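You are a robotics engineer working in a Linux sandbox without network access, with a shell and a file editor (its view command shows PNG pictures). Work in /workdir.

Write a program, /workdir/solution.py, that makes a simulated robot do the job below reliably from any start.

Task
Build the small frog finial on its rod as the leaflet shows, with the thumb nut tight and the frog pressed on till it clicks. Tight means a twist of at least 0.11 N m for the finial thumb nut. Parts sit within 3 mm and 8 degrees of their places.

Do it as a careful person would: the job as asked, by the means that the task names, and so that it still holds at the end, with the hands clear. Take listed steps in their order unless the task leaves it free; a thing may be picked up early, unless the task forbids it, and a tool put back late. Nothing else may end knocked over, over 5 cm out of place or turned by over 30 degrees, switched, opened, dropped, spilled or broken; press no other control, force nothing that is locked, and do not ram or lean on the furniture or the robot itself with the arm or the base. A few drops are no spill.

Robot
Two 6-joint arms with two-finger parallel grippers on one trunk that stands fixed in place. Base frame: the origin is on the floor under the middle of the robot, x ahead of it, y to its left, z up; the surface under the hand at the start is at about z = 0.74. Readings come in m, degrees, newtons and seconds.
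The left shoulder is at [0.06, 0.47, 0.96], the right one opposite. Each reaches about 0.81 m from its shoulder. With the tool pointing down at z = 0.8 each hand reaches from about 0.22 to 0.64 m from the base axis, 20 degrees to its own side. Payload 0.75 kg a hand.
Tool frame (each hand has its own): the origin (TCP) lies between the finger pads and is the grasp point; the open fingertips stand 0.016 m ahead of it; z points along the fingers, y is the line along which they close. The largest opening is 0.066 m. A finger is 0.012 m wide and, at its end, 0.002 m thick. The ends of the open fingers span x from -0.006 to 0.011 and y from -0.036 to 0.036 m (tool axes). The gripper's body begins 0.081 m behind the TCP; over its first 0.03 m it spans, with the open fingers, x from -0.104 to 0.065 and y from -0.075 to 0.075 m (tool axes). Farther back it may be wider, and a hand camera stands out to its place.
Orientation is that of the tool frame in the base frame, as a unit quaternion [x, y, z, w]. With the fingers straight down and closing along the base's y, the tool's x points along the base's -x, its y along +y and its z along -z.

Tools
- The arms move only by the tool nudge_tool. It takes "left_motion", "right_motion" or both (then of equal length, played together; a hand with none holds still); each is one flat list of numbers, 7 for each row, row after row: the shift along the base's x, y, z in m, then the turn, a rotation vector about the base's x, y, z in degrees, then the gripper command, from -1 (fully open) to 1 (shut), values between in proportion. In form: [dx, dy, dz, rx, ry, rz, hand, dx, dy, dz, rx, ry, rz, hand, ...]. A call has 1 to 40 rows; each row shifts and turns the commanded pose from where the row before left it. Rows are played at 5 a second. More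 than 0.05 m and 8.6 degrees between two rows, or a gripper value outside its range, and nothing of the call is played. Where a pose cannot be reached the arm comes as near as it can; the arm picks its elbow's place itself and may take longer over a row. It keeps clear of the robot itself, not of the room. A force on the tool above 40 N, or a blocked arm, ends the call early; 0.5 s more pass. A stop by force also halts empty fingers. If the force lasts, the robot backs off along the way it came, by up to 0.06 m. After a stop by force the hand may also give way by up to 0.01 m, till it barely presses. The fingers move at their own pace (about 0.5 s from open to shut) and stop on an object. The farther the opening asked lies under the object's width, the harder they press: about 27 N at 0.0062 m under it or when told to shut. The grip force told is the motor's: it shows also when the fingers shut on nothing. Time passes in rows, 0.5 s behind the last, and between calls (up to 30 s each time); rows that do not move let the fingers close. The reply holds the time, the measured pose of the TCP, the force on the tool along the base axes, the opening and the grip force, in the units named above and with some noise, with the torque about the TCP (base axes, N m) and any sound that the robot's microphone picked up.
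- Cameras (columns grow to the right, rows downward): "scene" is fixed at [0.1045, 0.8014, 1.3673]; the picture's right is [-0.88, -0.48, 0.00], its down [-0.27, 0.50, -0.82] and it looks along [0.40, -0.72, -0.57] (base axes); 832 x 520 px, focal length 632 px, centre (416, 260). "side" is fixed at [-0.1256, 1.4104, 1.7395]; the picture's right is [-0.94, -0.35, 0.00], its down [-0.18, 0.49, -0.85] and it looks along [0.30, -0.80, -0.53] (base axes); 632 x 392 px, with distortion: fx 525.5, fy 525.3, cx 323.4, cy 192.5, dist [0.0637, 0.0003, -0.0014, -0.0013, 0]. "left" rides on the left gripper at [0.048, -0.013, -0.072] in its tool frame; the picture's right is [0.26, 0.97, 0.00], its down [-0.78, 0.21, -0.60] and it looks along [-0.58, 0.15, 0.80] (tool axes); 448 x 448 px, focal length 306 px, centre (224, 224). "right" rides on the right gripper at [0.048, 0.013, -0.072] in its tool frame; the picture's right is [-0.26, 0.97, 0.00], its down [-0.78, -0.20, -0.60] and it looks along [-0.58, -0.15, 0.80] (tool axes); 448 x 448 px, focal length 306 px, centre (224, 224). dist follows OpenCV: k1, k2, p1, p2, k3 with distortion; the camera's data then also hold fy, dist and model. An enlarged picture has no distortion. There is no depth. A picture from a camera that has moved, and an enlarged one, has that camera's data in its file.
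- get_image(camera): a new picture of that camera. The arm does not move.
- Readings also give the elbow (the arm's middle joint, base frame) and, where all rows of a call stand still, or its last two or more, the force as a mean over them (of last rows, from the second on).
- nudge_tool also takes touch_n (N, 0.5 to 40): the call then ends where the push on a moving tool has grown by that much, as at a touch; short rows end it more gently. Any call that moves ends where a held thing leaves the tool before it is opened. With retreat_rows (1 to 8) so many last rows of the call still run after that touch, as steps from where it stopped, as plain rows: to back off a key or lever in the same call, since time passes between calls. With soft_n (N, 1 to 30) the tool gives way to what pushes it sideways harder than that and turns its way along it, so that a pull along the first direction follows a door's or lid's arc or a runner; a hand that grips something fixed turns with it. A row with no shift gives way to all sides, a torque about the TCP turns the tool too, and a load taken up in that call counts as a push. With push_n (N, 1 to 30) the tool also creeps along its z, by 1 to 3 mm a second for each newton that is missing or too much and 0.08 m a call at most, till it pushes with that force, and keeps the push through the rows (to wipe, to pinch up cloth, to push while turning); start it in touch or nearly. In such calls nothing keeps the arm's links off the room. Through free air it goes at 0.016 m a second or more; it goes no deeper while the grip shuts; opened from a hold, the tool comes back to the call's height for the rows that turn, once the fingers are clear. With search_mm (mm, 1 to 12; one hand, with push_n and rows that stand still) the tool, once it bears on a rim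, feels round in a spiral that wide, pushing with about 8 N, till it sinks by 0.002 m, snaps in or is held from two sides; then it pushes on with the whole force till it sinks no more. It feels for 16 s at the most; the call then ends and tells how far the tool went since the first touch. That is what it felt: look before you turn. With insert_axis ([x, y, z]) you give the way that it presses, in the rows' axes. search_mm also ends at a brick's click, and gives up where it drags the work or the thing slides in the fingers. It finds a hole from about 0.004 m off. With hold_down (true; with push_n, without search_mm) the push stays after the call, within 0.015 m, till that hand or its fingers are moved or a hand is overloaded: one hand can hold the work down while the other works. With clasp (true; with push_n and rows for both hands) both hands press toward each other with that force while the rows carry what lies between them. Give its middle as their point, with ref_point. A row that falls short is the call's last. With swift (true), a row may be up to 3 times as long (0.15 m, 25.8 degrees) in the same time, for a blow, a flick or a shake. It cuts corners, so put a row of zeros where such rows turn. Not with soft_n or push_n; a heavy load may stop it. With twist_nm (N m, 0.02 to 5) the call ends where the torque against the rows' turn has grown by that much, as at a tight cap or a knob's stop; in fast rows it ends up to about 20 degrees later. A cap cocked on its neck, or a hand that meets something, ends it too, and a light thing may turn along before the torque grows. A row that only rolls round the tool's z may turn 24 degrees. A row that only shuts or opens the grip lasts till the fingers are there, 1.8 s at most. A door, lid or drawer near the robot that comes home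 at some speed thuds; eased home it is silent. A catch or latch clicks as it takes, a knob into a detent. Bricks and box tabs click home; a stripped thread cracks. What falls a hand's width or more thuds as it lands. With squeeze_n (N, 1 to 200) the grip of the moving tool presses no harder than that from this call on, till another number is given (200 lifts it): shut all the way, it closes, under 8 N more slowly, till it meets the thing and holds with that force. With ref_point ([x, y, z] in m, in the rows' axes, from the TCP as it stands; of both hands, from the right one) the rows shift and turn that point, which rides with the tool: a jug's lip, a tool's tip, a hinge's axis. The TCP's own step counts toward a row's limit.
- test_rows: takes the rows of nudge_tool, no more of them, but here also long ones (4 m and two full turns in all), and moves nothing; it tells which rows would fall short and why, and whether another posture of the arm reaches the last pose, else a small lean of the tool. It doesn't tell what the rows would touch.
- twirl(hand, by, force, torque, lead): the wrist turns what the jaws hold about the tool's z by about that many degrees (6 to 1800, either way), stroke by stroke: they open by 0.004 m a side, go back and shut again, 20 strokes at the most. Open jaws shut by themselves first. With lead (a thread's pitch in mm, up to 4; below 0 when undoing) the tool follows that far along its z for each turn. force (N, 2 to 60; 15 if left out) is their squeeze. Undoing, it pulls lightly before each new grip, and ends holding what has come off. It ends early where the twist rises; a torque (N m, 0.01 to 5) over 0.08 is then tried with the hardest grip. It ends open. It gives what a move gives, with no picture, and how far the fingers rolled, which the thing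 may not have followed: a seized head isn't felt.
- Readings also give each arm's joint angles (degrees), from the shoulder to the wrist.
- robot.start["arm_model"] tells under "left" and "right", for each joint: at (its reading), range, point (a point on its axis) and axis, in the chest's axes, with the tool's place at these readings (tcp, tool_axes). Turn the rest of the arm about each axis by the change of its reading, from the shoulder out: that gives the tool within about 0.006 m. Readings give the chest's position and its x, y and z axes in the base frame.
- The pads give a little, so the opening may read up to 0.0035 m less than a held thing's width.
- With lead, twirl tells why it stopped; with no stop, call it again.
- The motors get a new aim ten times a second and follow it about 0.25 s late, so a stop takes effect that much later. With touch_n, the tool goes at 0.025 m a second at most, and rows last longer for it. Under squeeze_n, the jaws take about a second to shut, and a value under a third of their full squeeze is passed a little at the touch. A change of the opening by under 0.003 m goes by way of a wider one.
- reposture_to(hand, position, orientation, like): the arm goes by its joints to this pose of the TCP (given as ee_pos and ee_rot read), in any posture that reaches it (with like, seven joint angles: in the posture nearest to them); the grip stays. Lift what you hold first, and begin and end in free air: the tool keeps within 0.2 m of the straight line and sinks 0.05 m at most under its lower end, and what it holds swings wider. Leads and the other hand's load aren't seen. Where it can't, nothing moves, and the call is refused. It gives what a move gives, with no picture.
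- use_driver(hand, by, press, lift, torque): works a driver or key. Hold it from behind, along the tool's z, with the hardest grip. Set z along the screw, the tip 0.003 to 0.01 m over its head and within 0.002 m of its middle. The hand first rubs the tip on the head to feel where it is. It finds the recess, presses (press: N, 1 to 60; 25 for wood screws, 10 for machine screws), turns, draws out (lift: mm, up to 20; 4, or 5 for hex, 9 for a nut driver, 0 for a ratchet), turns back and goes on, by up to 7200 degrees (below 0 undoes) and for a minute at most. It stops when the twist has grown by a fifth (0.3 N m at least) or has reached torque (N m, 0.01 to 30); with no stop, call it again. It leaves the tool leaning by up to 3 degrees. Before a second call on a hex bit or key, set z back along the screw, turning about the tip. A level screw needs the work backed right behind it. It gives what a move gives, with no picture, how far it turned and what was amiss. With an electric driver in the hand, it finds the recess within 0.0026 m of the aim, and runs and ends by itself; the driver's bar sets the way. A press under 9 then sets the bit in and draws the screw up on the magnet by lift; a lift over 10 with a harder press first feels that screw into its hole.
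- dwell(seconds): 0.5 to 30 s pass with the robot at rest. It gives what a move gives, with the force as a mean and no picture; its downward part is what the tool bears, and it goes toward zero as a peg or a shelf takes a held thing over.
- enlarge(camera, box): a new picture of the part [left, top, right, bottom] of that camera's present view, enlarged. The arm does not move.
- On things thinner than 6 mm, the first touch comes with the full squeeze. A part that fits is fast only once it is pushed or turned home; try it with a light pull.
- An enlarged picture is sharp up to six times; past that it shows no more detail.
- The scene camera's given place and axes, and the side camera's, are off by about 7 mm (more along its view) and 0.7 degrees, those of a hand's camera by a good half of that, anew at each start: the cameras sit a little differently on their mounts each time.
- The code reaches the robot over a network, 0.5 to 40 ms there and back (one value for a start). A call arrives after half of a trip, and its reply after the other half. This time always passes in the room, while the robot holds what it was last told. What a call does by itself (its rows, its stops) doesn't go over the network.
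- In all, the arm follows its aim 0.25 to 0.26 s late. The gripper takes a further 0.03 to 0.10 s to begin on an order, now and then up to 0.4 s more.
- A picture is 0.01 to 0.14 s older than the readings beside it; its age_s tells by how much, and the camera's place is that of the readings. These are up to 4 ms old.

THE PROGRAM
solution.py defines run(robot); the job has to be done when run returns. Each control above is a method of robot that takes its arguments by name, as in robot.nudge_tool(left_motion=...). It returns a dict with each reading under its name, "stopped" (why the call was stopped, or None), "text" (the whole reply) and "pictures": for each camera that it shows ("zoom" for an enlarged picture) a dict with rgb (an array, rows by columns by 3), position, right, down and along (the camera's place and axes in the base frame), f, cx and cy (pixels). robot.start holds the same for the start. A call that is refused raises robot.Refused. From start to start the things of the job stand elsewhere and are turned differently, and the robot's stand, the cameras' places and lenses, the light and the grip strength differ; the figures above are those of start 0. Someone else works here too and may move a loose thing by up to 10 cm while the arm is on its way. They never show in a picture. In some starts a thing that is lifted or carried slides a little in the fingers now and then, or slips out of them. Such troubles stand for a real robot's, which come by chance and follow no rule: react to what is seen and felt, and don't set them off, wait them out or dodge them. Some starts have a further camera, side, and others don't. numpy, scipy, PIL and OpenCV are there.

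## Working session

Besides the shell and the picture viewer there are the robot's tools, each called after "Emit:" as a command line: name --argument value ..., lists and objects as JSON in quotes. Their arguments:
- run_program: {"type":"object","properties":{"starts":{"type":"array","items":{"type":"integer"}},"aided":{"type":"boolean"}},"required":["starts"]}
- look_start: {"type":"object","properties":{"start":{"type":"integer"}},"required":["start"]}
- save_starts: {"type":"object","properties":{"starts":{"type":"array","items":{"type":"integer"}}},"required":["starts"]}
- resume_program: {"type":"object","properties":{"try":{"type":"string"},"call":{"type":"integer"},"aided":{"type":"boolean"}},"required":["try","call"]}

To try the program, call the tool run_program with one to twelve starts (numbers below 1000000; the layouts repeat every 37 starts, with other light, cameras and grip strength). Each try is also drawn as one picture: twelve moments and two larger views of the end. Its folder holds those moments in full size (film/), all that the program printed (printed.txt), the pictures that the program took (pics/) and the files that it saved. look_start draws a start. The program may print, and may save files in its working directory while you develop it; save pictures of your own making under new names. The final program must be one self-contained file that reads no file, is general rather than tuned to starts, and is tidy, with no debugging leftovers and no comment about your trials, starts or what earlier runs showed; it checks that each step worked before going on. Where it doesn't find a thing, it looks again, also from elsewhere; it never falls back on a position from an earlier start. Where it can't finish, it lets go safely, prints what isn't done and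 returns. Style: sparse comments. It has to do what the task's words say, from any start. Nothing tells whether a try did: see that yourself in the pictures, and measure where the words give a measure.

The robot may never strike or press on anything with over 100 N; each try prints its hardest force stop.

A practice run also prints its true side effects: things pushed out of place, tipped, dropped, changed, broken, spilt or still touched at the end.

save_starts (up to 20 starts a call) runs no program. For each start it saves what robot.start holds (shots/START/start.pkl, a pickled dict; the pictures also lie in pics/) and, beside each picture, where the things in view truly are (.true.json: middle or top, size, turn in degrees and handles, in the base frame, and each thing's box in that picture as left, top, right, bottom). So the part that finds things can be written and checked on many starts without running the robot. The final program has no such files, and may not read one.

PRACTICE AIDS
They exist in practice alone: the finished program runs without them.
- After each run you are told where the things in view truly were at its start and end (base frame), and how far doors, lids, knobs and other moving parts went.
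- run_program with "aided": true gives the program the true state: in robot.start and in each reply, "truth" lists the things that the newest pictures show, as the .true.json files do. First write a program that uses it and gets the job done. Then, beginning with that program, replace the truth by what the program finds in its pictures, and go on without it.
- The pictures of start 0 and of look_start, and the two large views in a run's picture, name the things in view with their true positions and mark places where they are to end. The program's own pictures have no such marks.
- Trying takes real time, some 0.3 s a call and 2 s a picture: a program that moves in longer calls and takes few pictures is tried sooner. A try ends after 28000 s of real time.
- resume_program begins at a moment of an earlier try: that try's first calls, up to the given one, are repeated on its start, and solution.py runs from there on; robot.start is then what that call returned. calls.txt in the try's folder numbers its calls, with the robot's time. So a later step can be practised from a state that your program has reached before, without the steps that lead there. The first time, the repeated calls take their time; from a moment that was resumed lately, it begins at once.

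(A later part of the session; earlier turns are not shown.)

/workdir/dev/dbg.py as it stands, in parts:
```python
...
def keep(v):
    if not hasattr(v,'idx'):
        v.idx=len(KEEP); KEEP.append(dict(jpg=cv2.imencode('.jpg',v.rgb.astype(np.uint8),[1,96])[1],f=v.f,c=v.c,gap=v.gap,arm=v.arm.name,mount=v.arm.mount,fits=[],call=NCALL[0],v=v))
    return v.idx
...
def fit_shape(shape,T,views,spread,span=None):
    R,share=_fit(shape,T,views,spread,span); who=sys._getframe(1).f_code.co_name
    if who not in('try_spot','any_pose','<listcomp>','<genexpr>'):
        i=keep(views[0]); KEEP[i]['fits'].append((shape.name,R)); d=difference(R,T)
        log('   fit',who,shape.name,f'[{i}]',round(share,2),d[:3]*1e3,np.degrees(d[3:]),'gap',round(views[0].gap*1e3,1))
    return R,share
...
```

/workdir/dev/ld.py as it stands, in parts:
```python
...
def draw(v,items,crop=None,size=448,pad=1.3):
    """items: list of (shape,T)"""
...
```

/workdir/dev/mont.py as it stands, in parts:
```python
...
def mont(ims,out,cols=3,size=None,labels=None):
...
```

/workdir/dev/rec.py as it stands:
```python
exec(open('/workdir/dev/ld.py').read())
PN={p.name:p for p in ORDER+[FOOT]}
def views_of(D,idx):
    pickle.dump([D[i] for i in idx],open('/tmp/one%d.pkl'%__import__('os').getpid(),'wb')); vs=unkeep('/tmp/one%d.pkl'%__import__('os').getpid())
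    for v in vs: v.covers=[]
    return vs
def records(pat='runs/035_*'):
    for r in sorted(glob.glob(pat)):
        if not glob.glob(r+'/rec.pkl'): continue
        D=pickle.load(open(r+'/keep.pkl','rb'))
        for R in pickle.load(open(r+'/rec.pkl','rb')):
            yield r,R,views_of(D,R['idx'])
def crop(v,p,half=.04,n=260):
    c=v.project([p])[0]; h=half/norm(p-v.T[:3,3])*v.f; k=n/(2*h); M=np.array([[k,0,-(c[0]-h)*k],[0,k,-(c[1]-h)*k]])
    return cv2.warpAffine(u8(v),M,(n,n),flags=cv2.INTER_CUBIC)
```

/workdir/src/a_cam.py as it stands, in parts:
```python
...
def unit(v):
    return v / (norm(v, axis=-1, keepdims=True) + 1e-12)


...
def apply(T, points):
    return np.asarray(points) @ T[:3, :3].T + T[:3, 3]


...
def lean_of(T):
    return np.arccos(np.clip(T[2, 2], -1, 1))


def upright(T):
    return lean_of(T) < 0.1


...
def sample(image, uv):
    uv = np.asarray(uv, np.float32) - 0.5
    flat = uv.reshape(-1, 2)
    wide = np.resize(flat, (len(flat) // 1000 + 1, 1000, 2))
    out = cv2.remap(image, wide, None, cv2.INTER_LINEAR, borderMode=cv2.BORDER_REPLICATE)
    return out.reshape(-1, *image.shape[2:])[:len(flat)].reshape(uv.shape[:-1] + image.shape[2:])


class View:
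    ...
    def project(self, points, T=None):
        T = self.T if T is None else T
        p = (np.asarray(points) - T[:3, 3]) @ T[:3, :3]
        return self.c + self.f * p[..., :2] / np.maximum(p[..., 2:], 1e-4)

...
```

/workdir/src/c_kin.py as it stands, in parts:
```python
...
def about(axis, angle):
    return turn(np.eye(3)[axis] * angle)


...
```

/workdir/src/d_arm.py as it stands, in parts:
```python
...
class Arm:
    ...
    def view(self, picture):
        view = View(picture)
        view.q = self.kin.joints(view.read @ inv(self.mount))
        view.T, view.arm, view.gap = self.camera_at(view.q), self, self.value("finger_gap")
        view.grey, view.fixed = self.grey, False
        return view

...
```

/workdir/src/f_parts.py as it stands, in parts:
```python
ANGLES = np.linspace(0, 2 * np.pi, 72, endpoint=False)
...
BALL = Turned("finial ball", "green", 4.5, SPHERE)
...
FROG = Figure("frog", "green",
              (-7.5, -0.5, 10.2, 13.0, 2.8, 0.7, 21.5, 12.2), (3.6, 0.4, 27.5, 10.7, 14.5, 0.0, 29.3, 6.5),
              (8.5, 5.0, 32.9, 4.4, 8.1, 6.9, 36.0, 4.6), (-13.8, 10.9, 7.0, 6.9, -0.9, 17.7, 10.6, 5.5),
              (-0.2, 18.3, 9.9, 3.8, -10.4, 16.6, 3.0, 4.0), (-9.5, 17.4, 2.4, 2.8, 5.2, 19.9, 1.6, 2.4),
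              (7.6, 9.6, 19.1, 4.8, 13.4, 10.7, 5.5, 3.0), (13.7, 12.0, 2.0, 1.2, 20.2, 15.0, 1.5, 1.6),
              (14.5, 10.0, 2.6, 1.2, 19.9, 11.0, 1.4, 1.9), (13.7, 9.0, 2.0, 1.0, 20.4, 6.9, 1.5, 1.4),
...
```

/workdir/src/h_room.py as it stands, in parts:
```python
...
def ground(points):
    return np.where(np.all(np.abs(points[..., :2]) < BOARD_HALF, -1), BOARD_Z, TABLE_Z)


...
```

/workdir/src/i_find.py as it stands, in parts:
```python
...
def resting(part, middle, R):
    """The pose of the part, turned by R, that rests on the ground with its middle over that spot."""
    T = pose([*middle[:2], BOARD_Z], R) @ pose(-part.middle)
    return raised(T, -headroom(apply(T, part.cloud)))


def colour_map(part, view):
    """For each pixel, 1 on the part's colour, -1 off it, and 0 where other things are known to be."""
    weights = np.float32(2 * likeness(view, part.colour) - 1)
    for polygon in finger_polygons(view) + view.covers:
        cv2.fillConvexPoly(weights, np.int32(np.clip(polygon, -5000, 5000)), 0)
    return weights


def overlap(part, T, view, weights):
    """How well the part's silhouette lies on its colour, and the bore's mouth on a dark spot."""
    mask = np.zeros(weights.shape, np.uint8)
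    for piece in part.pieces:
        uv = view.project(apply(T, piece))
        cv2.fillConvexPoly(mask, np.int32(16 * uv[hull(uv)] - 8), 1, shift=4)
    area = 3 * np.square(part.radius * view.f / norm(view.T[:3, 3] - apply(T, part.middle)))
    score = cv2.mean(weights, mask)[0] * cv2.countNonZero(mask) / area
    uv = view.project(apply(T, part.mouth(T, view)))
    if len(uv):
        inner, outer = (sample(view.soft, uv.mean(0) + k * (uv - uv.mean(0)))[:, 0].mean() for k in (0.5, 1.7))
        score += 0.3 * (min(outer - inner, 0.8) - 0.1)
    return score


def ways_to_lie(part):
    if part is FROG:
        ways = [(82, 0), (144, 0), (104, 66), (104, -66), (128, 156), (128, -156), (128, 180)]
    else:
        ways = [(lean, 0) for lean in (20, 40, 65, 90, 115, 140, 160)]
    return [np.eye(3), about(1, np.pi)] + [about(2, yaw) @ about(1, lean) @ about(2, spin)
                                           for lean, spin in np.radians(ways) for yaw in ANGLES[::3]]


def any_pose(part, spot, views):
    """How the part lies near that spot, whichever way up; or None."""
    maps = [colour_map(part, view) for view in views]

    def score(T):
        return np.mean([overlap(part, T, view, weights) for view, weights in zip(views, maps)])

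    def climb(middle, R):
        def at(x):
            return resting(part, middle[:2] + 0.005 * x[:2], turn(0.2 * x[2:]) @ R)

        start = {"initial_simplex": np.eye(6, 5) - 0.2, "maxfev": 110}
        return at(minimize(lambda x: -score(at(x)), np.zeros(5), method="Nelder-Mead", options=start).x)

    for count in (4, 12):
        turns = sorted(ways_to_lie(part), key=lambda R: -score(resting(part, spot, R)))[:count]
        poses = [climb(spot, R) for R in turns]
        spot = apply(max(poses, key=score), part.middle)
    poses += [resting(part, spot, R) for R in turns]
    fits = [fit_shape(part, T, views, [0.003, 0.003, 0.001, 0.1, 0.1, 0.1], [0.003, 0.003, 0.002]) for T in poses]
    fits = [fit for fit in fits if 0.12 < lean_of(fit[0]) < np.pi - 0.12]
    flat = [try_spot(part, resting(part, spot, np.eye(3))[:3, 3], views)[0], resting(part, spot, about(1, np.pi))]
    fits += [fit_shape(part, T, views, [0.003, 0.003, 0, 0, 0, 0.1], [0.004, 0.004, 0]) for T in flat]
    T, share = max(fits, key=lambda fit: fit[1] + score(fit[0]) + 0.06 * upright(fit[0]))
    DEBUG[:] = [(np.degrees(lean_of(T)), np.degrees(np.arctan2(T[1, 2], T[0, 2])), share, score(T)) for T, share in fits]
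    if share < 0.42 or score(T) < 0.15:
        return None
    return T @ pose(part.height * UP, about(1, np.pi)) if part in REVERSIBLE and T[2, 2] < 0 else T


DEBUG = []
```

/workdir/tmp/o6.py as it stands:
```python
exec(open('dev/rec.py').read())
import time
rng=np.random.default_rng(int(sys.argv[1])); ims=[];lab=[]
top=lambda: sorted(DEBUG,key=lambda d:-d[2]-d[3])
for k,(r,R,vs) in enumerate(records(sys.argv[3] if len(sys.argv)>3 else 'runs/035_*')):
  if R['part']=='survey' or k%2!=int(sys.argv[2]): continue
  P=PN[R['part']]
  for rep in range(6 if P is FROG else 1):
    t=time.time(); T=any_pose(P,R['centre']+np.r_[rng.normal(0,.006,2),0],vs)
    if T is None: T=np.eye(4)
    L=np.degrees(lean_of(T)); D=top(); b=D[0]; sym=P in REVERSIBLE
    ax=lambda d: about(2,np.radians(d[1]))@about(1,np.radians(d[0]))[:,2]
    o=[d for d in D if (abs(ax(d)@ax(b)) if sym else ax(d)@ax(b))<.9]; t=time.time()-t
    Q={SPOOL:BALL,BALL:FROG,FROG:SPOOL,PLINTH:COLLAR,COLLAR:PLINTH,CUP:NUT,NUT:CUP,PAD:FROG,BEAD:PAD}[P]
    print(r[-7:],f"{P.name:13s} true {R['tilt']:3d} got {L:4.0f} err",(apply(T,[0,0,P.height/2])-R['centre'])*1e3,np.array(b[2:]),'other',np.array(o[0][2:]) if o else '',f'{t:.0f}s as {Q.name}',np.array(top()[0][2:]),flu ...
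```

```bash
cd /workdir && cat > tmp/p9.py <<'E'
exec(open('dev/rec.py').read())
def DD(s): return pickle.load(open(f'runs/038_start{s}/keep.pkl','rb'))
def row(s,idx,half,tag):
    for v in views_of(DD(s),idx):
        n,T=v.fits[0]; P=PN[n]; ims.append(crop(v,apply(T,[0,0,P.height if upright(T) else P.height/2]),half,230)); lab.append(f'{s} {tag}')
ims=[];lab=[]
row(39,[165,166,167],.018,'up'); row(44,[137,138,139],.018,'DOWN')
row(51,[206,207,208],.018,'up'); row(50,[197,198,199],.018,'DOWN')
row(39,[38,39,40],.018,'side'); row(50,[38,39,40],.018,'side')
row(41,[108,109,110],.018,'up'); row(39,[118,119,120],.018,'DOWN')
row(39,[146,147,148],.018,'up'); row(44,[31,32,33],.018,'DOWN')
mont(ims,'tmp/a.png',6,230,labels=lab)
E
python3 tmp/p9.py; grep -A300 "mount thumb nut" runs/038_start50/log.txt | grep -A40 "thread " | head -60 | cut -c1-130
```

```text
 545  1752.0 thread 0.0
 547  1758.8    fit in_hand thumb nut [203] 0.75 [0.  0.  0.1] [ 0.3 -0.  -0.1] gap 25.6
 547  1758.8    fit check_rod neck collar [203] 0.55 [ 2.2 -1.   0. ] [ 0.  0. -0.] gap 25.6
 547  1758.8 hover 
 549  1761.7    fit in_hand thumb nut [204] 0.74 [-0.1  0.   0.1] [ 0.   0.2 -0. ] gap 25.6
 550  1763.6    push miss [ 0.2 -0.8  0. ] F [-0.7  0.5  1.6]
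 550  1763.6 slide_down  0.0
 551  1765.4    push miss [ 0.2 -0.6  1.2] F [-0.1 -0.8  1.6]
 551  1765.4 let_go 0.9486
 553  1768.1 rise_on_rod thumb nut
 553  1768.1 seen_on_rod thumb nut
 554  1771.0    fit refit foot [205] 0.79 [-0.  -0.1 -0. ] [0. 0. 0.] gap 65.5
 554  1771.0    fit seen_on_rod thumb nut [205] 0.78 [-0.1  0.1 -5.6] [-0. -0.  0.] gap 65.5
 554  1771.0   -> seen_on_rod [-100.7   -6.8  901.4]
 554  1771.0   -> rise_on_rod 0.0004
 554  1771.0 run_down left 0.0 0.0004
 559  1780.3    fit see_nut thumb nut [206] 0.63 [-0.2 -0.4  0.2] [ 0.  0. -0.] gap 35.5
 559  1780.3 tighten left 0.0
 561  1784.7    fit see_nut thumb nut [207] 0.61 [-0.   0.4 -0.1] [-0.  0. -0.] gap 35.5
 569  1793.7    twist -0.015 F [-1.4 -0.2  1. ] gap 25.5
 570  1794.5    twist -0.012 F [ 1.1 -1.1  0.8] gap 25.5
 571  1795.2    twist -0.035 F [ 0.1 -0.5  0.6] gap 25.5
 572  1796.0    twist 0.014 F [-1.4  0.4 -0.3] gap 25.5
 573  1796.7    twist -0.006 F [ 0.3  0.9 -0.8] gap 25.5
 574  1797.5    twist -0.016 F [-1.2  1.9 -0.2] gap 25.5
 577  1802.1    fit see_nut thumb nut [208] 0.6 [-0.8  0.6 -0.4] [-0.  0. -0.] gap 35.7
 581  1806.5    twist 0.044 F [ 3.3 -2.2  6.7] gap 25.5
 582  1807.2    twist 0.027 F [ 0.   1.2 -0.2] gap 25.5
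 583  1808.0    twist -0.023 F [0.1 1.1 0.6] gap 25.5
 584  1808.8    twist 0.027 F [-0.7 -0.3 -0.1] gap 25.5
 585  1809.5    twist -0.053 F [ 0.4  1.4 -0.3] gap 25.5
 586  1810.3    twist 0.017 F [-0.4 -0.3  0.2] gap 25.5
 589  1814.9    fit see_nut thumb nut [209] 0.61 [ 0.1  0.2 -0.2] [0. 0. 0.] gap 35.8
 594  1820.6    twist 0.021 F [-0.5 -0.1 -0.6] gap 25.7
 595  1821.3    twist 0.028 F [-1.7  3.3 -0.2] gap 25.7
 596  1822.1    twist 0.008 F [-0.9  1.   0.4] gap 25.7
 597  1822.8    twist 0.027 F [-1.9  2.6 -0.1] gap 25.7
 598  1823.6    twist -0.004 F [-2.8  3.6 -1.6] gap 25.7
 599  1824.3    twist -0.022 F [-0.9  1.6 -1.3] gap 25.7
 602  1828.8    fit see_nut thumb nut [210] 0.62 [ 0.2 -0.6 -0.2] [0. 0. 0.] gap 35.6
 606  1833.2    twist 0.029 F [-0.2  0.9  0.1] gap 25.8
```

View /workdir/tmp/a.png

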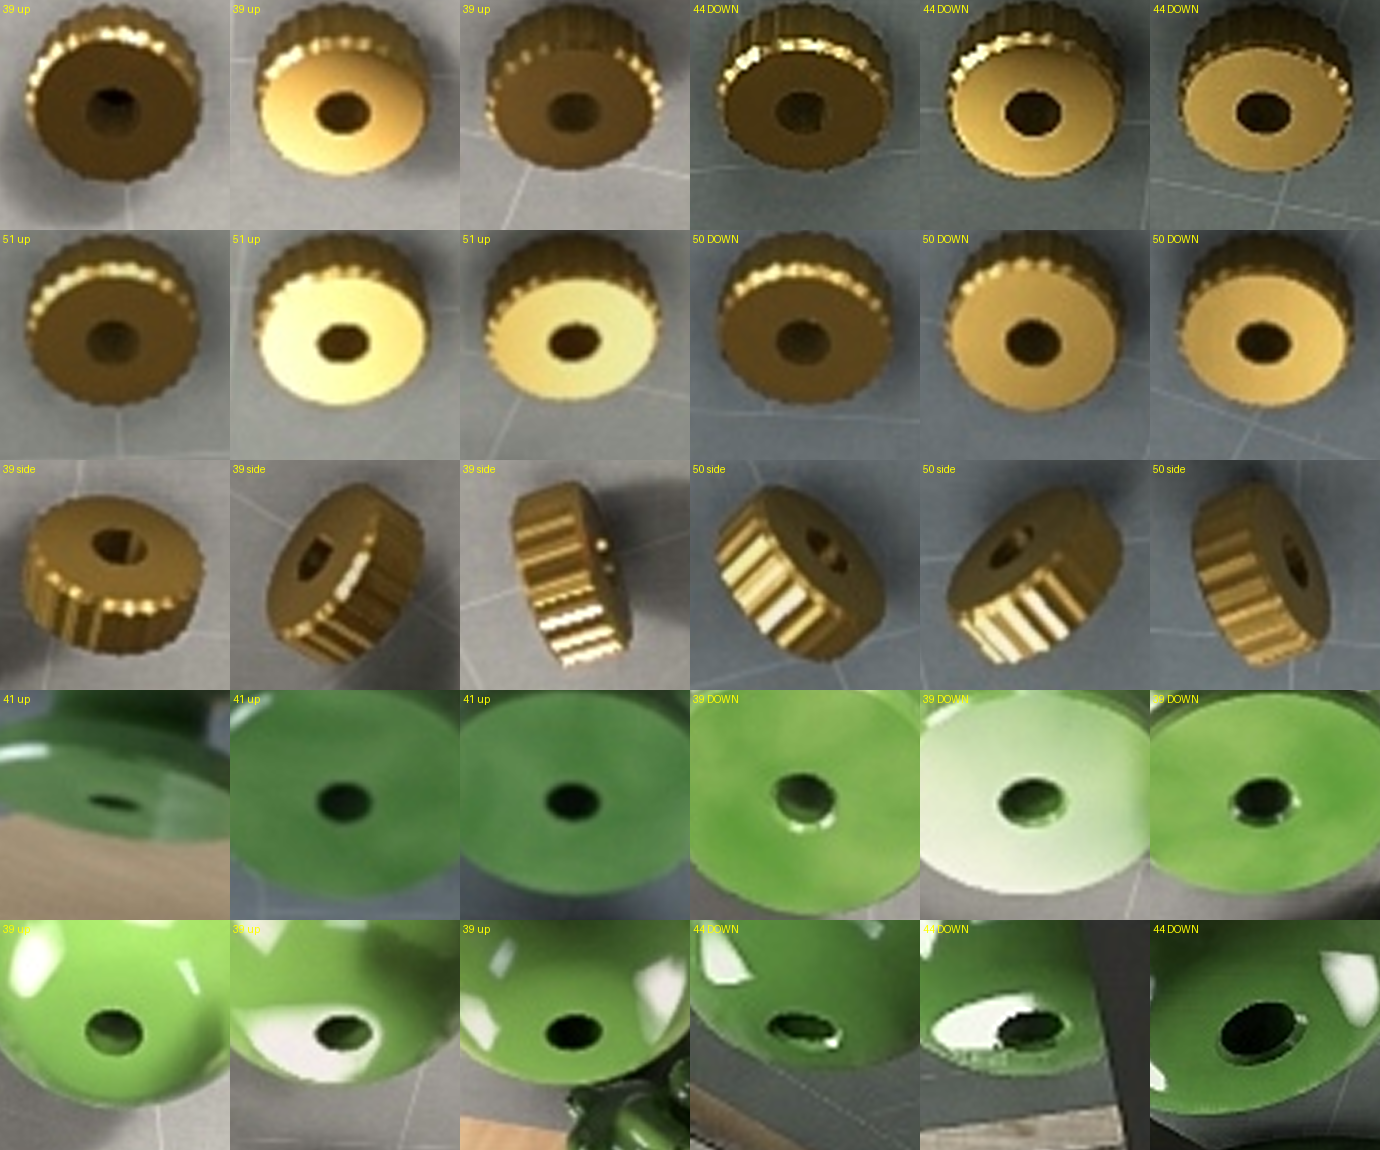

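```bash
cd /workdir && cat > tmp/p10.py <<'E'
exec(open('dev/rec.py').read())
def DD(s): return pickle.load(open(f'runs/038_start{s}/keep.pkl','rb'))
ims=[];lab=[]
for v in views_of(DD(47),[82,83,84]): ims.append(crop(v,np.array([.025,-.355,.76]),.045,300)); lab.append('frog')
for s,idx in ((47,[34,35,36]),(51,[31,32,33]),(51,[73,74,75])):
    for v in views_of(DD(s),idx): ims.append(draw(v,[(PN[v.fits[0][0]],v.fits[0][1])],size=300)); lab.append(str(s))
mont(ims,'tmp/a.png',3,300,labels=lab)
E
python3 tmp/p10.py; grep -n "enlarge" -A8 dev/common.py | head -40; grep -B6 -A6 "REPLY.*force" runs/038_start39/log.txt | cut -c1-220; grep -B8 -A3 "TROUBLE" runs/038_start41/log.txt | grep -v option | head -40 | cut -c1-200
```

```text
66:    return self.view(self.rig.robot.enlarge(camera=self.name, box=box)["pictures"]["zoom"])
67-
68-Arm.zoom=zoom
69-NOTES=[]
70-def note(tag,*a):
71-    out=[]
72-    for i,x in enumerate(a):
73-        if isinstance(x,View):
74-            keep(tag,x,part=a[i+1].name,P=a[i+2],covers=x.covers); out.append(f'[{len(KEEP)-1} {"fix" if x.fixed else "NOFIX"} {np.round(getattr(x,"miss",[np.zeros(6)])[0][:3]*1e3,1)}]')
--
94:    r=J.rig.robot.enlarge(camera='scene',box=[int(x) for x in np.clip(np.r_[m-[h*1.6,h],m+[h*1.6,h]],0,[832,520,832,520])])
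95-_play=Arm.play
96-VERB=[0]; LOG=[]
97-def play2(self,poses,rest=0,**o):
98-    t=self.rig.state['time']; poses=list(poses); stop=_play(self,poses,rest,**o); r=self.rig.state; LOG.append((self.name,self.way.copy(),self.kin.joints(self.command),self.q(),self.value('joint angles'),len(poses),self.grip))
99-    d=difference(self.reading(),self.command)
100-    extra=[l for l in r['text'].split('\n') if not l.startswith(('left_','right_','chest','time','left joints','right joints'))]
101-    if VERB[0] or stop or extra or norm(d[:3])>.04: print('      play',self.name[0],len(poses)+rest,round(r['time']-t,1),d[:3]*1e3,np.degrees(d[3:]),'q',np.degrees(self.q()).round(1),'cmd',np.degrees(self.kin.joints(self.command)).round(1),extra,stop)
102-    return stop
  92   310.2 plan_release thumb nut right [-1.6 -0.  16.1] 0.8362
  92   310.2   -> plan_release [ 45.  -87.4 761.9]
  92   310.2 pick thumb nut right [   5.2 -176.4  763.2]
  96   330.1    fit refit thumb nut [34] 0.67 [ 0.1 -0.2  0. ] [0. 0. 0.] gap 66.0
  97   332.4    nofix 35
  97   332.4    fit refit thumb nut [35] 0.68 [-0.3  0.8 -2.1] [-0.  0.  0.] gap 43.0
 105   342.8    REPLY nudge_tool stopped in row 1 (right hand): the force on the tool passed its limit at 40 N (the readings are from after the stop); the commanded pose is now the measured one ['stops so far: 1, the har
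 106   343.6    REPLY reposture_to None ['stops so far: 1, the hardest at 40 N']
 107   345.6    REPLY nudge_tool None ['stops so far: 1, the hardest at 40 N']
 107   345.6 put_down [ 45.  -87.4 761.9]
 108   347.8    REPLY nudge_tool None ['stops so far: 1, the hardest at 40 N']
 109   354.9    REPLY nudge_tool None ['stops so far: 1, the hardest at 40 N']
 110   361.1    REPLY nudge_tool None ['stops so far: 1, the hardest at 40 N']
  16    68.8    fit refit foot [12] 0.72 [-0.2 -0.6 -0. ] [ 0. -0. -0.] gap 66.1
  16    68.8 plan_release frog left [-0.6  0.  19.5] 1.5102
  16    68.8   -> plan_release [ -7.5 286.9 765.1]
  16    68.8 pick frog left [149.3 -35.8 768. ]
  16    68.8 TROUBLE in pick no free way was found for the left arm
  16    68.8 withdraw left
  20    79.4 withdraw right
  22    81.4 plan_release waisted spool left [-12.5  -0.   31.6] 0.9228
--
  71   233.4    any_pose finial ball [  0. 204. 749.] [24, 25, 26] (array([ 19.4, 226. , 772.4]), 84) [(96.5, 63.06, 0.63, 0.92), (96.24, 63.07, 0.63, 0.92), (83.95, -116.9, 0.62, 0.92), (92.04, -119.
  71   233.4 plan_release thumb nut left [-1.6  0.  16.1] 1.1957
  71   233.4   -> plan_release [-90.  212.7 762. ]
  71   233.4 pick thumb nut left [-162.4   41.2  763.2]
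  73   250.7    fit refit thumb nut [27] 0.72 [-0.  -0.6 -0. ] [-0. -0. -0.] gap 66.2
  74   252.8    nofix 28
  74   252.8    fit refit thumb nut [28] 0.74 [ 0.  -0.1  0.8] [-0. -0. -0.] gap 42.8
  79   260.0    REPLY nudge_tool stopped in row 7 (left hand): the held thing left the tool; the commanded pose is now the measured one ['stopped in row 7 (left hand): the held thing left the tool; th
  80   260.8 TROUBLE in pick the thumb nut is not in the hand
  80   260.8 withdraw left
  84   269.9 withdraw right
  86   272.0 plan_release plinth disc left [-1.6  0.  16.1] 2.5307
--
 155   531.6    any_pose waisted spool [ -8. 288. 749.] [55, 56, 57] (array([-15. , 273.3, 770.6]), 89) [(90.67, -119.78, 0.71, 1.06), (90.68, -119.73, 0.71, 1.06), (89.4, 60.24, 0.71, 1.06), (89.38, 
 155   531.6 seek finial ball 
 159   565.9    any_pose finial ball [  8. 204. 749.] [58, 59, 60] (array([ 19.3, 226.1, 772.6]), 84) [(96.21, 63.12, 0.63, 0.93), (96.51, 63.27, 0.62, 0.93), (83.93, -116.74, 0.61, 0.93), (91.55, -11
 160   577.8    fit refit foot [61] 0.72 [-0.2 -0.7 -0. ] [ 0. -0. -0.] gap 66.0
 160   577.8 mount plinth disc
 160   577.8 pick plinth disc right [ 32.1 -90.5 766.5]
 162   588.1    fit refit plinth disc [62] 0.39 [ 0.1 -0.7  0. ] [-0.  0. -0.] gap 66.0
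 162   588.1 TROUBLE in pick the plinth disc is not seen where it was
 162   588.1 recover plinth disc 
 162   588.1 withdraw left
 164   590.4 withdraw right
--
 237   823.1 plan_righting waisted spool
 237   823.1   -> plan_righting (left [  0.7 300.7 779.8] -0.7737)
 237   823.1 plan_release waisted spool left [-15.9   0.   28.8] -0.7737
 237   823.1   -> plan_release [ -7.6 295.6 749. ]
 237   823.1 pick waisted spool left [  0.7 300.7 779.8]
 239   836.4    fit refit waisted spool [94] 0.74 [-0.  0. -0.] [-0.  0.  0.] gap 66.0
```

View /workdir/tmp/a.png

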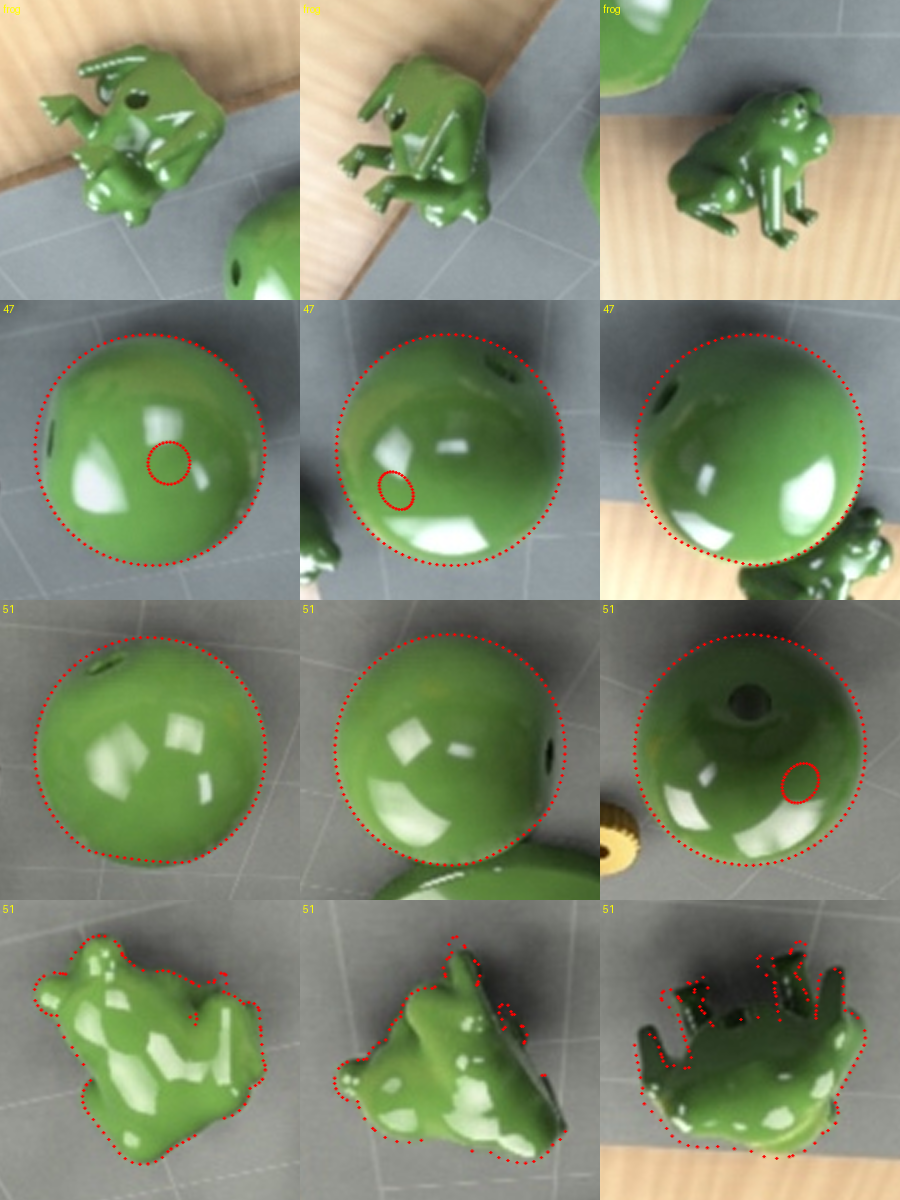

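```bash
cd /workdir && python3 - <<'E'
def cut(path,a,b,new):
    s=open(path).read(); i=s.index(a); j=s.index(b,i); open(path,'w').write(s[:i]+new+s[j:])
cut('src/i_find.py','def ways_to_lie','def any_pose','''def ways_to_lie(part):
    """Orientations to try; the frog's begin with those in which it rests on level ground."""
    if part is FROG:
        ways = [(82, 0), (144, 0), (104, 66), (104, -66), (128, 156), (128, -156), (128, 180)]
        ways += itertools.product((30, 65, 100, 135), range(20, 360, 40))
    else:
        ways = [(lean, 0) for lean in range(20, 161, 10)]
    return [np.eye(3), about(1, np.pi)] + [about(2, yaw) @ about(1, lean) @ about(2, spin) for lean, spin in np.radians(ways)
                                           for yaw in ANGLES[::4 if part is FROG else 2]]


''')
E
cat > tmp/o7.py <<'E'
exec(open('dev/rec.py').read())
import time
def DD(s): return pickle.load(open(f'runs/038_start{s}/keep.pkl','rb'))
cases=[(47,[82,83,84],FROG,(24,-352),101),(47,[34,35,36],BALL,(-16,-300),83),(47,[17,18,19],FROG,(20,-356),101),(51,[31,32,33],BALL,(-12,-116),70),(51,[73,74,75],FROG,(-12,-300),82),(47,[76,77,78],BALL,(-8,-300),83),(47,[103,104,105],FROG,(16,-352),101),(51,[155,156,157],BALL,(-4,-112),70),(39,[17,18,19],FROG,(40,-320),128),(41,[24,25,26],BALL,(0,204),83),(39,[213,214,215],FROG,(-12,-288),0),(44,[31,32,33],BALL,(-16,100),0)]
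for k,(s,idx,P,xy,true) in enumerate(cases):
    if (k//2+k)%2!=int(sys.argv[1]): continue
    D=DD(s); vs=views_of(D,idx)
    for v,i in zip(vs,idx): v.covers=D[i]['covers']
    t=time.time(); T=any_pose(P,np.r_[np.array(xy)/1e3,.749],vs)
    print(s,P.name,true,None if T is None else round(np.degrees(lean_of(T))),[tuple(round(float(x),2) for x in d) for d in sorted(DEBUG,key=lambda d:-d[2]-d[3])[:3]],round(time.time()-t),flush=True)
E
export OMP_NUM_THREADS=1; (python3 tmp/o7.py 0 > tmp/o6a.txt 2>&1 & python3 tmp/o7.py 1 > tmp/o6b.txt 2>&1; wait); cat tmp/o6a.txt tmp/o6b.txt | sort -k2,3
```

```text
41 finial ball 83 83 [(96.53, 63.23, 0.57, 0.91), (83.9, -116.71, 0.56, 0.91), (83.9, -116.75, 0.56, 0.91)] 8
44 finial ball 0 0 [(180.0, 130.53, 0.63, 1.14), (0.0, -98.24, 0.62, 1.14), (98.85, -69.51, 0.66, 0.99)] 6
47 finial ball 83 35 [(144.86, 62.98, 0.5, 0.76), (144.65, 62.83, 0.5, 0.76), (35.99, -117.33, 0.5, 0.76)] 6
47 finial ball 83 36 [(144.24, 60.64, 0.5, 0.75), (144.15, 59.67, 0.5, 0.75), (144.12, 59.41, 0.5, 0.75)] 8
51 finial ball 70 70 [(109.95, -56.11, 0.55, 0.75), (109.98, -55.98, 0.55, 0.75), (110.25, -56.16, 0.55, 0.75)] 8
51 finial ball 70 70 [(109.99, -56.18, 0.55, 0.76), (70.58, 123.6, 0.53, 0.76), (107.11, -56.35, 0.49, 0.78)] 6
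39 frog 0 0 [(0.0, 24.88, 0.68, 0.54), (102.01, 12.81, 0.34, 0.36), (102.41, 17.2, 0.32, 0.35)] 19
47 frog 101 100 [(100.29, 75.78, 0.63, 0.42), (100.29, 75.78, 0.62, 0.42), (100.31, 75.76, 0.62, 0.42)] 17
47 frog 101 101 [(101.24, 75.24, 0.64, 0.5), (101.21, 75.22, 0.64, 0.5), (101.21, 75.21, 0.64, 0.5)] 20
47 frog 101 101 [(101.38, 75.46, 0.62, 0.44), (101.37, 75.47, 0.61, 0.44), (101.33, 75.53, 0.61, 0.44)] 18
39 frog 128 127 [(127.28, -142.96, 0.68, 0.58), (127.25, -142.97, 0.68, 0.58), (127.28, -142.92, 0.68, 0.58)] 18
51 frog 82 85 [(85.37, -62.18, 0.49, 0.43), (84.71, -61.17, 0.43, 0.42), (88.79, -58.12, 0.39, 0.39)] 15
```

```bash
cd /workdir && cat > tmp/o8.py <<'E'
exec(open('dev/rec.py').read())
D=pickle.load(open(f'runs/038_start47/keep.pkl','rb'))
for idx in ([34,35,36],[76,77,78]):
    vs=views_of(D,idx)
    for v,i in zip(vs,idx): v.covers=D[i]['covers']
    c=apply(vs[0].fits[0][1],BALL.middle); maps=[colour_map(BALL,v) for v in vs]; out=[]
    for R in ways_to_lie(BALL):
        T=resting(BALL,c,R); out.append((np.mean([overlap(BALL,T,v,m) for v,m in zip(vs,maps)]),T))
    out.sort(key=lambda o:-o[0])
    for s,T in out[:8]:
        F,sh=fit_shape(BALL,T,vs,[.003,.003,.001,.1,.1,.1],[.003,.003,.002])
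        print(round(s,3),round(np.degrees(lean_of(T))),round(np.degrees(np.arctan2(T[1,2],T[0,2]))),[round(overlap(BALL,T,v,m),2) for v,m in zip(vs,maps)],[round(unit(apply(inv(T),v.T[:3,3])-BALL.middle)[2],2) for v in vs],'fit',round(sh,2),round(np.degrees(lean_of(F))))
    for v in vs:
        # dark spot directions
        d=unit(np.random.default_rng(0).normal(size=(20000,3))); p=c+.0255*d; ok=(unit(v.T[:3,3]-p)*d).sum(1)>.05
        b=sample(v.soft[...,0]-cv2.GaussianBlur(v.soft[...,0],(0,0),3),v.project(p))+~ok*9; i=b.argmin(); print('  dark',round(b[i],2),round(np.degrees(np.arccos(d[i,2]))),round(np.degrees(np.arctan2(d[i,1],d[i,0]))),round(unit(v.T[:3,3]-p[i])@d[i],2))
E
python3 tmp/o8.py
```

```text
0.741 120 -50 [np.float64(0.76), np.float64(0.75), np.float64(0.72)] [np.float64(-0.05), np.float64(-0.73), np.float64(-0.9)] fit 0.46 120
0.741 60 130 [np.float64(0.76), np.float64(0.75), np.float64(0.72)] [np.float64(0.05), np.float64(0.73), np.float64(0.9)] fit 0.48 63
0.738 60 180 [np.float64(0.76), np.float64(0.72), np.float64(0.73)] [np.float64(0.51), np.float64(0.94), np.float64(0.53)] fit 0.48 60
0.738 120 0 [np.float64(0.76), np.float64(0.72), np.float64(0.73)] [np.float64(-0.51), np.float64(-0.94), np.float64(-0.53)] fit 0.48 122
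0.736 140 60 [np.float64(0.76), np.float64(0.75), np.float64(0.69)] [np.float64(-0.98), np.float64(-0.8), np.float64(-0.26)] fit 0.5 144
0.735 40 -120 [np.float64(0.76), np.float64(0.75), np.float64(0.69)] [np.float64(0.98), np.float64(0.8), np.float64(0.26)] fit 0.49 37
0.735 90 150 [np.float64(0.76), np.float64(0.74), np.float64(0.7)] [np.float64(-0.19), np.float64(0.55), np.float64(0.49)] fit 0.58 95
0.735 90 -30 [np.float64(0.76), np.float64(0.74), np.float64(0.7)] [np.float64(0.19), np.float64(-0.55), np.float64(-0.49)] fit 0.52 92
  dark -0.24 74 -32 0.28
  dark -0.31 91 144 0.38
  dark -0.48 94 146 0.32
0.744 60 180 [np.float64(0.77), np.float64(0.75), np.float64(0.71)] [np.float64(0.48), np.float64(0.93), np.float64(0.49)] fit 0.48 61
0.743 120 0 [np.float64(0.77), np.float64(0.75), np.float64(0.71)] [np.float64(-0.48), np.float64(-0.93), np.float64(-0.49)] fit 0.47 120
0.74 120 -50 [np.float64(0.75), np.float64(0.76), np.float64(0.7)] [np.float64(-0.02), np.float64(-0.73), np.float64(-0.88)] fit 0.48 121
0.74 60 130 [np.float64(0.75), np.float64(0.76), np.float64(0.7)] [np.float64(0.02), np.float64(0.73), np.float64(0.88)] fit 0.49 63
0.739 120 -20 [np.float64(0.75), np.float64(0.75), np.float64(0.72)] [np.float64(-0.28), np.float64(-0.89), np.float64(-0.68)] fit 0.47 121
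0.739 60 160 [np.float64(0.75), np.float64(0.75), np.float64(0.72)] [np.float64(0.28), np.float64(0.89), np.float64(0.68)] fit 0.47 61
0.736 40 -120 [np.float64(0.75), np.float64(0.77), np.float64(0.69)] [np.float64(0.97), np.float64(0.81), np.float64(0.25)] fit 0.49 41
0.736 140 60 [np.float64(0.75), np.float64(0.77), np.float64(0.69)] [np.float64(-0.97), np.float64(-0.81), np.float64(-0.25)] fit 0.5 145
  dark -0.33 74 -33 0.33
  dark -0.34 90 144 0.37
  dark -0.48 92 152 0.25
```

```bash
cd /workdir && python3 - <<'E'
def cut(path,a,b,new):
    s=open(path).read(); i=s.index(a); j=s.index(b,i); open(path,'w').write(s[:i]+new+s[j:])
cut('src/i_find.py','        inner, outer = (sample(view.soft, uv.mean(0)','    return score','''        inner, outer = (np.sort(sample(view.soft, uv.mean(0) + k * (uv - uv.mean(0)))[:, 0])[8] for k in (0.6, 2))
        score += 0.4 * (min(outer - inner, 0.5) - 0.1)
''')
E
export OMP_NUM_THREADS=1; (python3 tmp/o7.py 0 > tmp/o6a.txt 2>&1 & python3 tmp/o7.py 1 > tmp/o6b.txt 2>&1; wait); cat tmp/o6a.txt tmp/o6b.txt | grep ball| sort -k2,3; sed -i 's/range(6 if P is FROG else 1)/range(1)/' tmp/o6.py; (python3 tmp/o6.py 1 0 > tmp/o6a.txt 2>&1 & python3 tmp/o6.py 1 1 > tmp/o6b.txt 2>&1; wait); cat tmp/o6a.txt tmp/o6b.txt | sort -k2,3 | sed 's/ as .*//' | cut -c1-45,64-
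```

```text
41 finial ball 83 84 [(96.24, 63.22, 0.57, 0.88), (96.29, 63.29, 0.57, 0.88), (96.16, 63.23, 0.56, 0.88)] 7
44 finial ball 0 None [(26.22, 134.28, 0.0, 0.01), (160.0, -60.0, 0.0, 0.01), (157.26, -56.77, 0.0, 0.01)] 5
47 finial ball 83 85 [(95.48, 150.06, 0.59, 0.79), (95.25, 150.26, 0.59, 0.79), (95.11, 150.37, 0.58, 0.79)] 7
47 finial ball 83 86 [(86.45, -29.94, 0.57, 0.83), (84.76, -29.9, 0.58, 0.77), (96.36, 149.9, 0.58, 0.77)] 6
51 finial ball 70 68 [(112.41, -50.94, 0.51, 0.81), (110.24, -56.15, 0.55, 0.76), (70.06, 123.87, 0.54, 0.76)] 6
51 finial ball 70 70 [(110.27, -56.23, 0.55, 0.77), (111.93, -50.68, 0.51, 0.8), (70.05, 123.67, 0.54, 0.77)] 6
start19 bead ring     true   0 got    0 err [ [0.76 0.76] other  4s
start10 finial ball   true   0 got    0 err [.81 1.05] other [0.75 0.89] 6s
start10 finial ball   true  97 got   82 err [ [0.73 1.02] other [0.35 0.83] 7s
start12 finial ball   true   0 got    0 err [ [0.64 0.95] other [0.59 0.8 ] 5s
start12 finial ball   true  97 got   84 err [ [0.63 0.95] other [0.33 0.78] 5s
start19 finial ball   true   0 got    0 err [ [0.71 1.  ] other [0.63 0.84] 4s
start19 finial ball   true  83 got   40 err [ [0.58 0.53] other [0.55 0.56] 5s
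start10 flared cup    true   0 got    0 err [ [0.81 0.74] other [0.4  0.61] 6s
start10 flared cup    true 180 got  180 err [ [0.66 0.53] other [0.36 0.36] 6s
start12 flared cup    true   0 got    0 err [ [0.87 0.62] other [0.43 0.51] 4s
start12 flared cup    true 180 got  180 err [ [0.7  0.89] other [0.4  0.72] 5s
start19 flared cup    true   0 got    0 err [ [0.86 0.59] other [0.37 0.5 ] 4s
start19 flared cup    true 180 got  180 err [ [0.72 0.41] other [0.46 0.31] 4s
start10 frog          true  82 got    0 err [47.7 ] [0.4 0.4] other [0.28 0.31] 17s
start12 frog          true 128 got  128 err [ [0.7  0.48] other [0.33 0.33] 14s
start19 frog          true 128 got  128 err [ [0.66 0.58] other [0.29 0.35] 14s
start10 lily pad      true   0 got    0 err [ [0.76 0.84] other [0.46 0.84] 6s
start12 lily pad      true   0 got    0 err [.82 0.77] other [0.52 0.76] 4s
start19 lily pad      true   0 got    0 err [.77 0.81] other [0.45 0.81] 4s
start19 lily pad      true 180 got  180 err [.7  0.82] other [0.51 0.81] 5s
start10 neck collar   true   0 got    0 err [.78 0.29] other [0.4  0.34] 5s
start12 neck collar   true   0 got    0 err [ [0.83 0.55] other [0.45 0.62] 4s
start19 neck collar   true   0 got    0 err [ [0.81 0.45] other [0.43 0.48] 4s
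_start5 plinth disc   true   0 got    0 err [ [0.82 0.86] other [0.35 0.85] 5s
start10 plinth disc   true   0 got    0 err [ [0.83 0.77] other [0.41 0.77] 6s
start12 plinth disc   true   0 got    0 err [.88 0.86] other [0.43 0.85] 4s
start19 plinth disc   true   0 got    0 err [ [0.85 0.81] other [0.41 0.8 ] 4s
start10 thumb nut     true  90 got   89 err [ [0.79 0.89] other [0.3 0.2] 6s
start12 thumb nut     true  31 got   30 err [ [0.75 1.09] other [0.39 0.92] 4s
start19 thumb nut     true  31 got   30 err [ [0.71 0.81] other [0.36 0.67] 4s
start10 waisted spool true  90 got   90 err [ [0.74 1.13] other [0.3  0.87] 8s
start12 waisted spool true  90 got   90 err [ [0.65 1.06] other [0.25 0.52] 7s
start19 waisted spool true  90 got   90 err [ [0.72 1.08] other [0.21 0.62] 5s
```

```bash
cd /workdir && ls && wc -l src/*.py && cat dev/b.sh
```

```text
__pycache__
dev
pics
runs
shots
solution.py
src
start0
tmp
  105 src/a_cam.py
  104 src/b_grid.py
   38 src/c_kin.py
  212 src/d_arm.py
   45 src/e_fingers.py
  136 src/f_parts.py
   63 src/g_fit.py
   87 src/h_room.py
  169 src/i_find.py
  596 src/j_job.py
 1555 total
#!/bin/bash
# build solution.py from src + optional test script
cd /workdir; cat src/*.py "$@" > solution.py; python3 -m py_compile solution.py
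```

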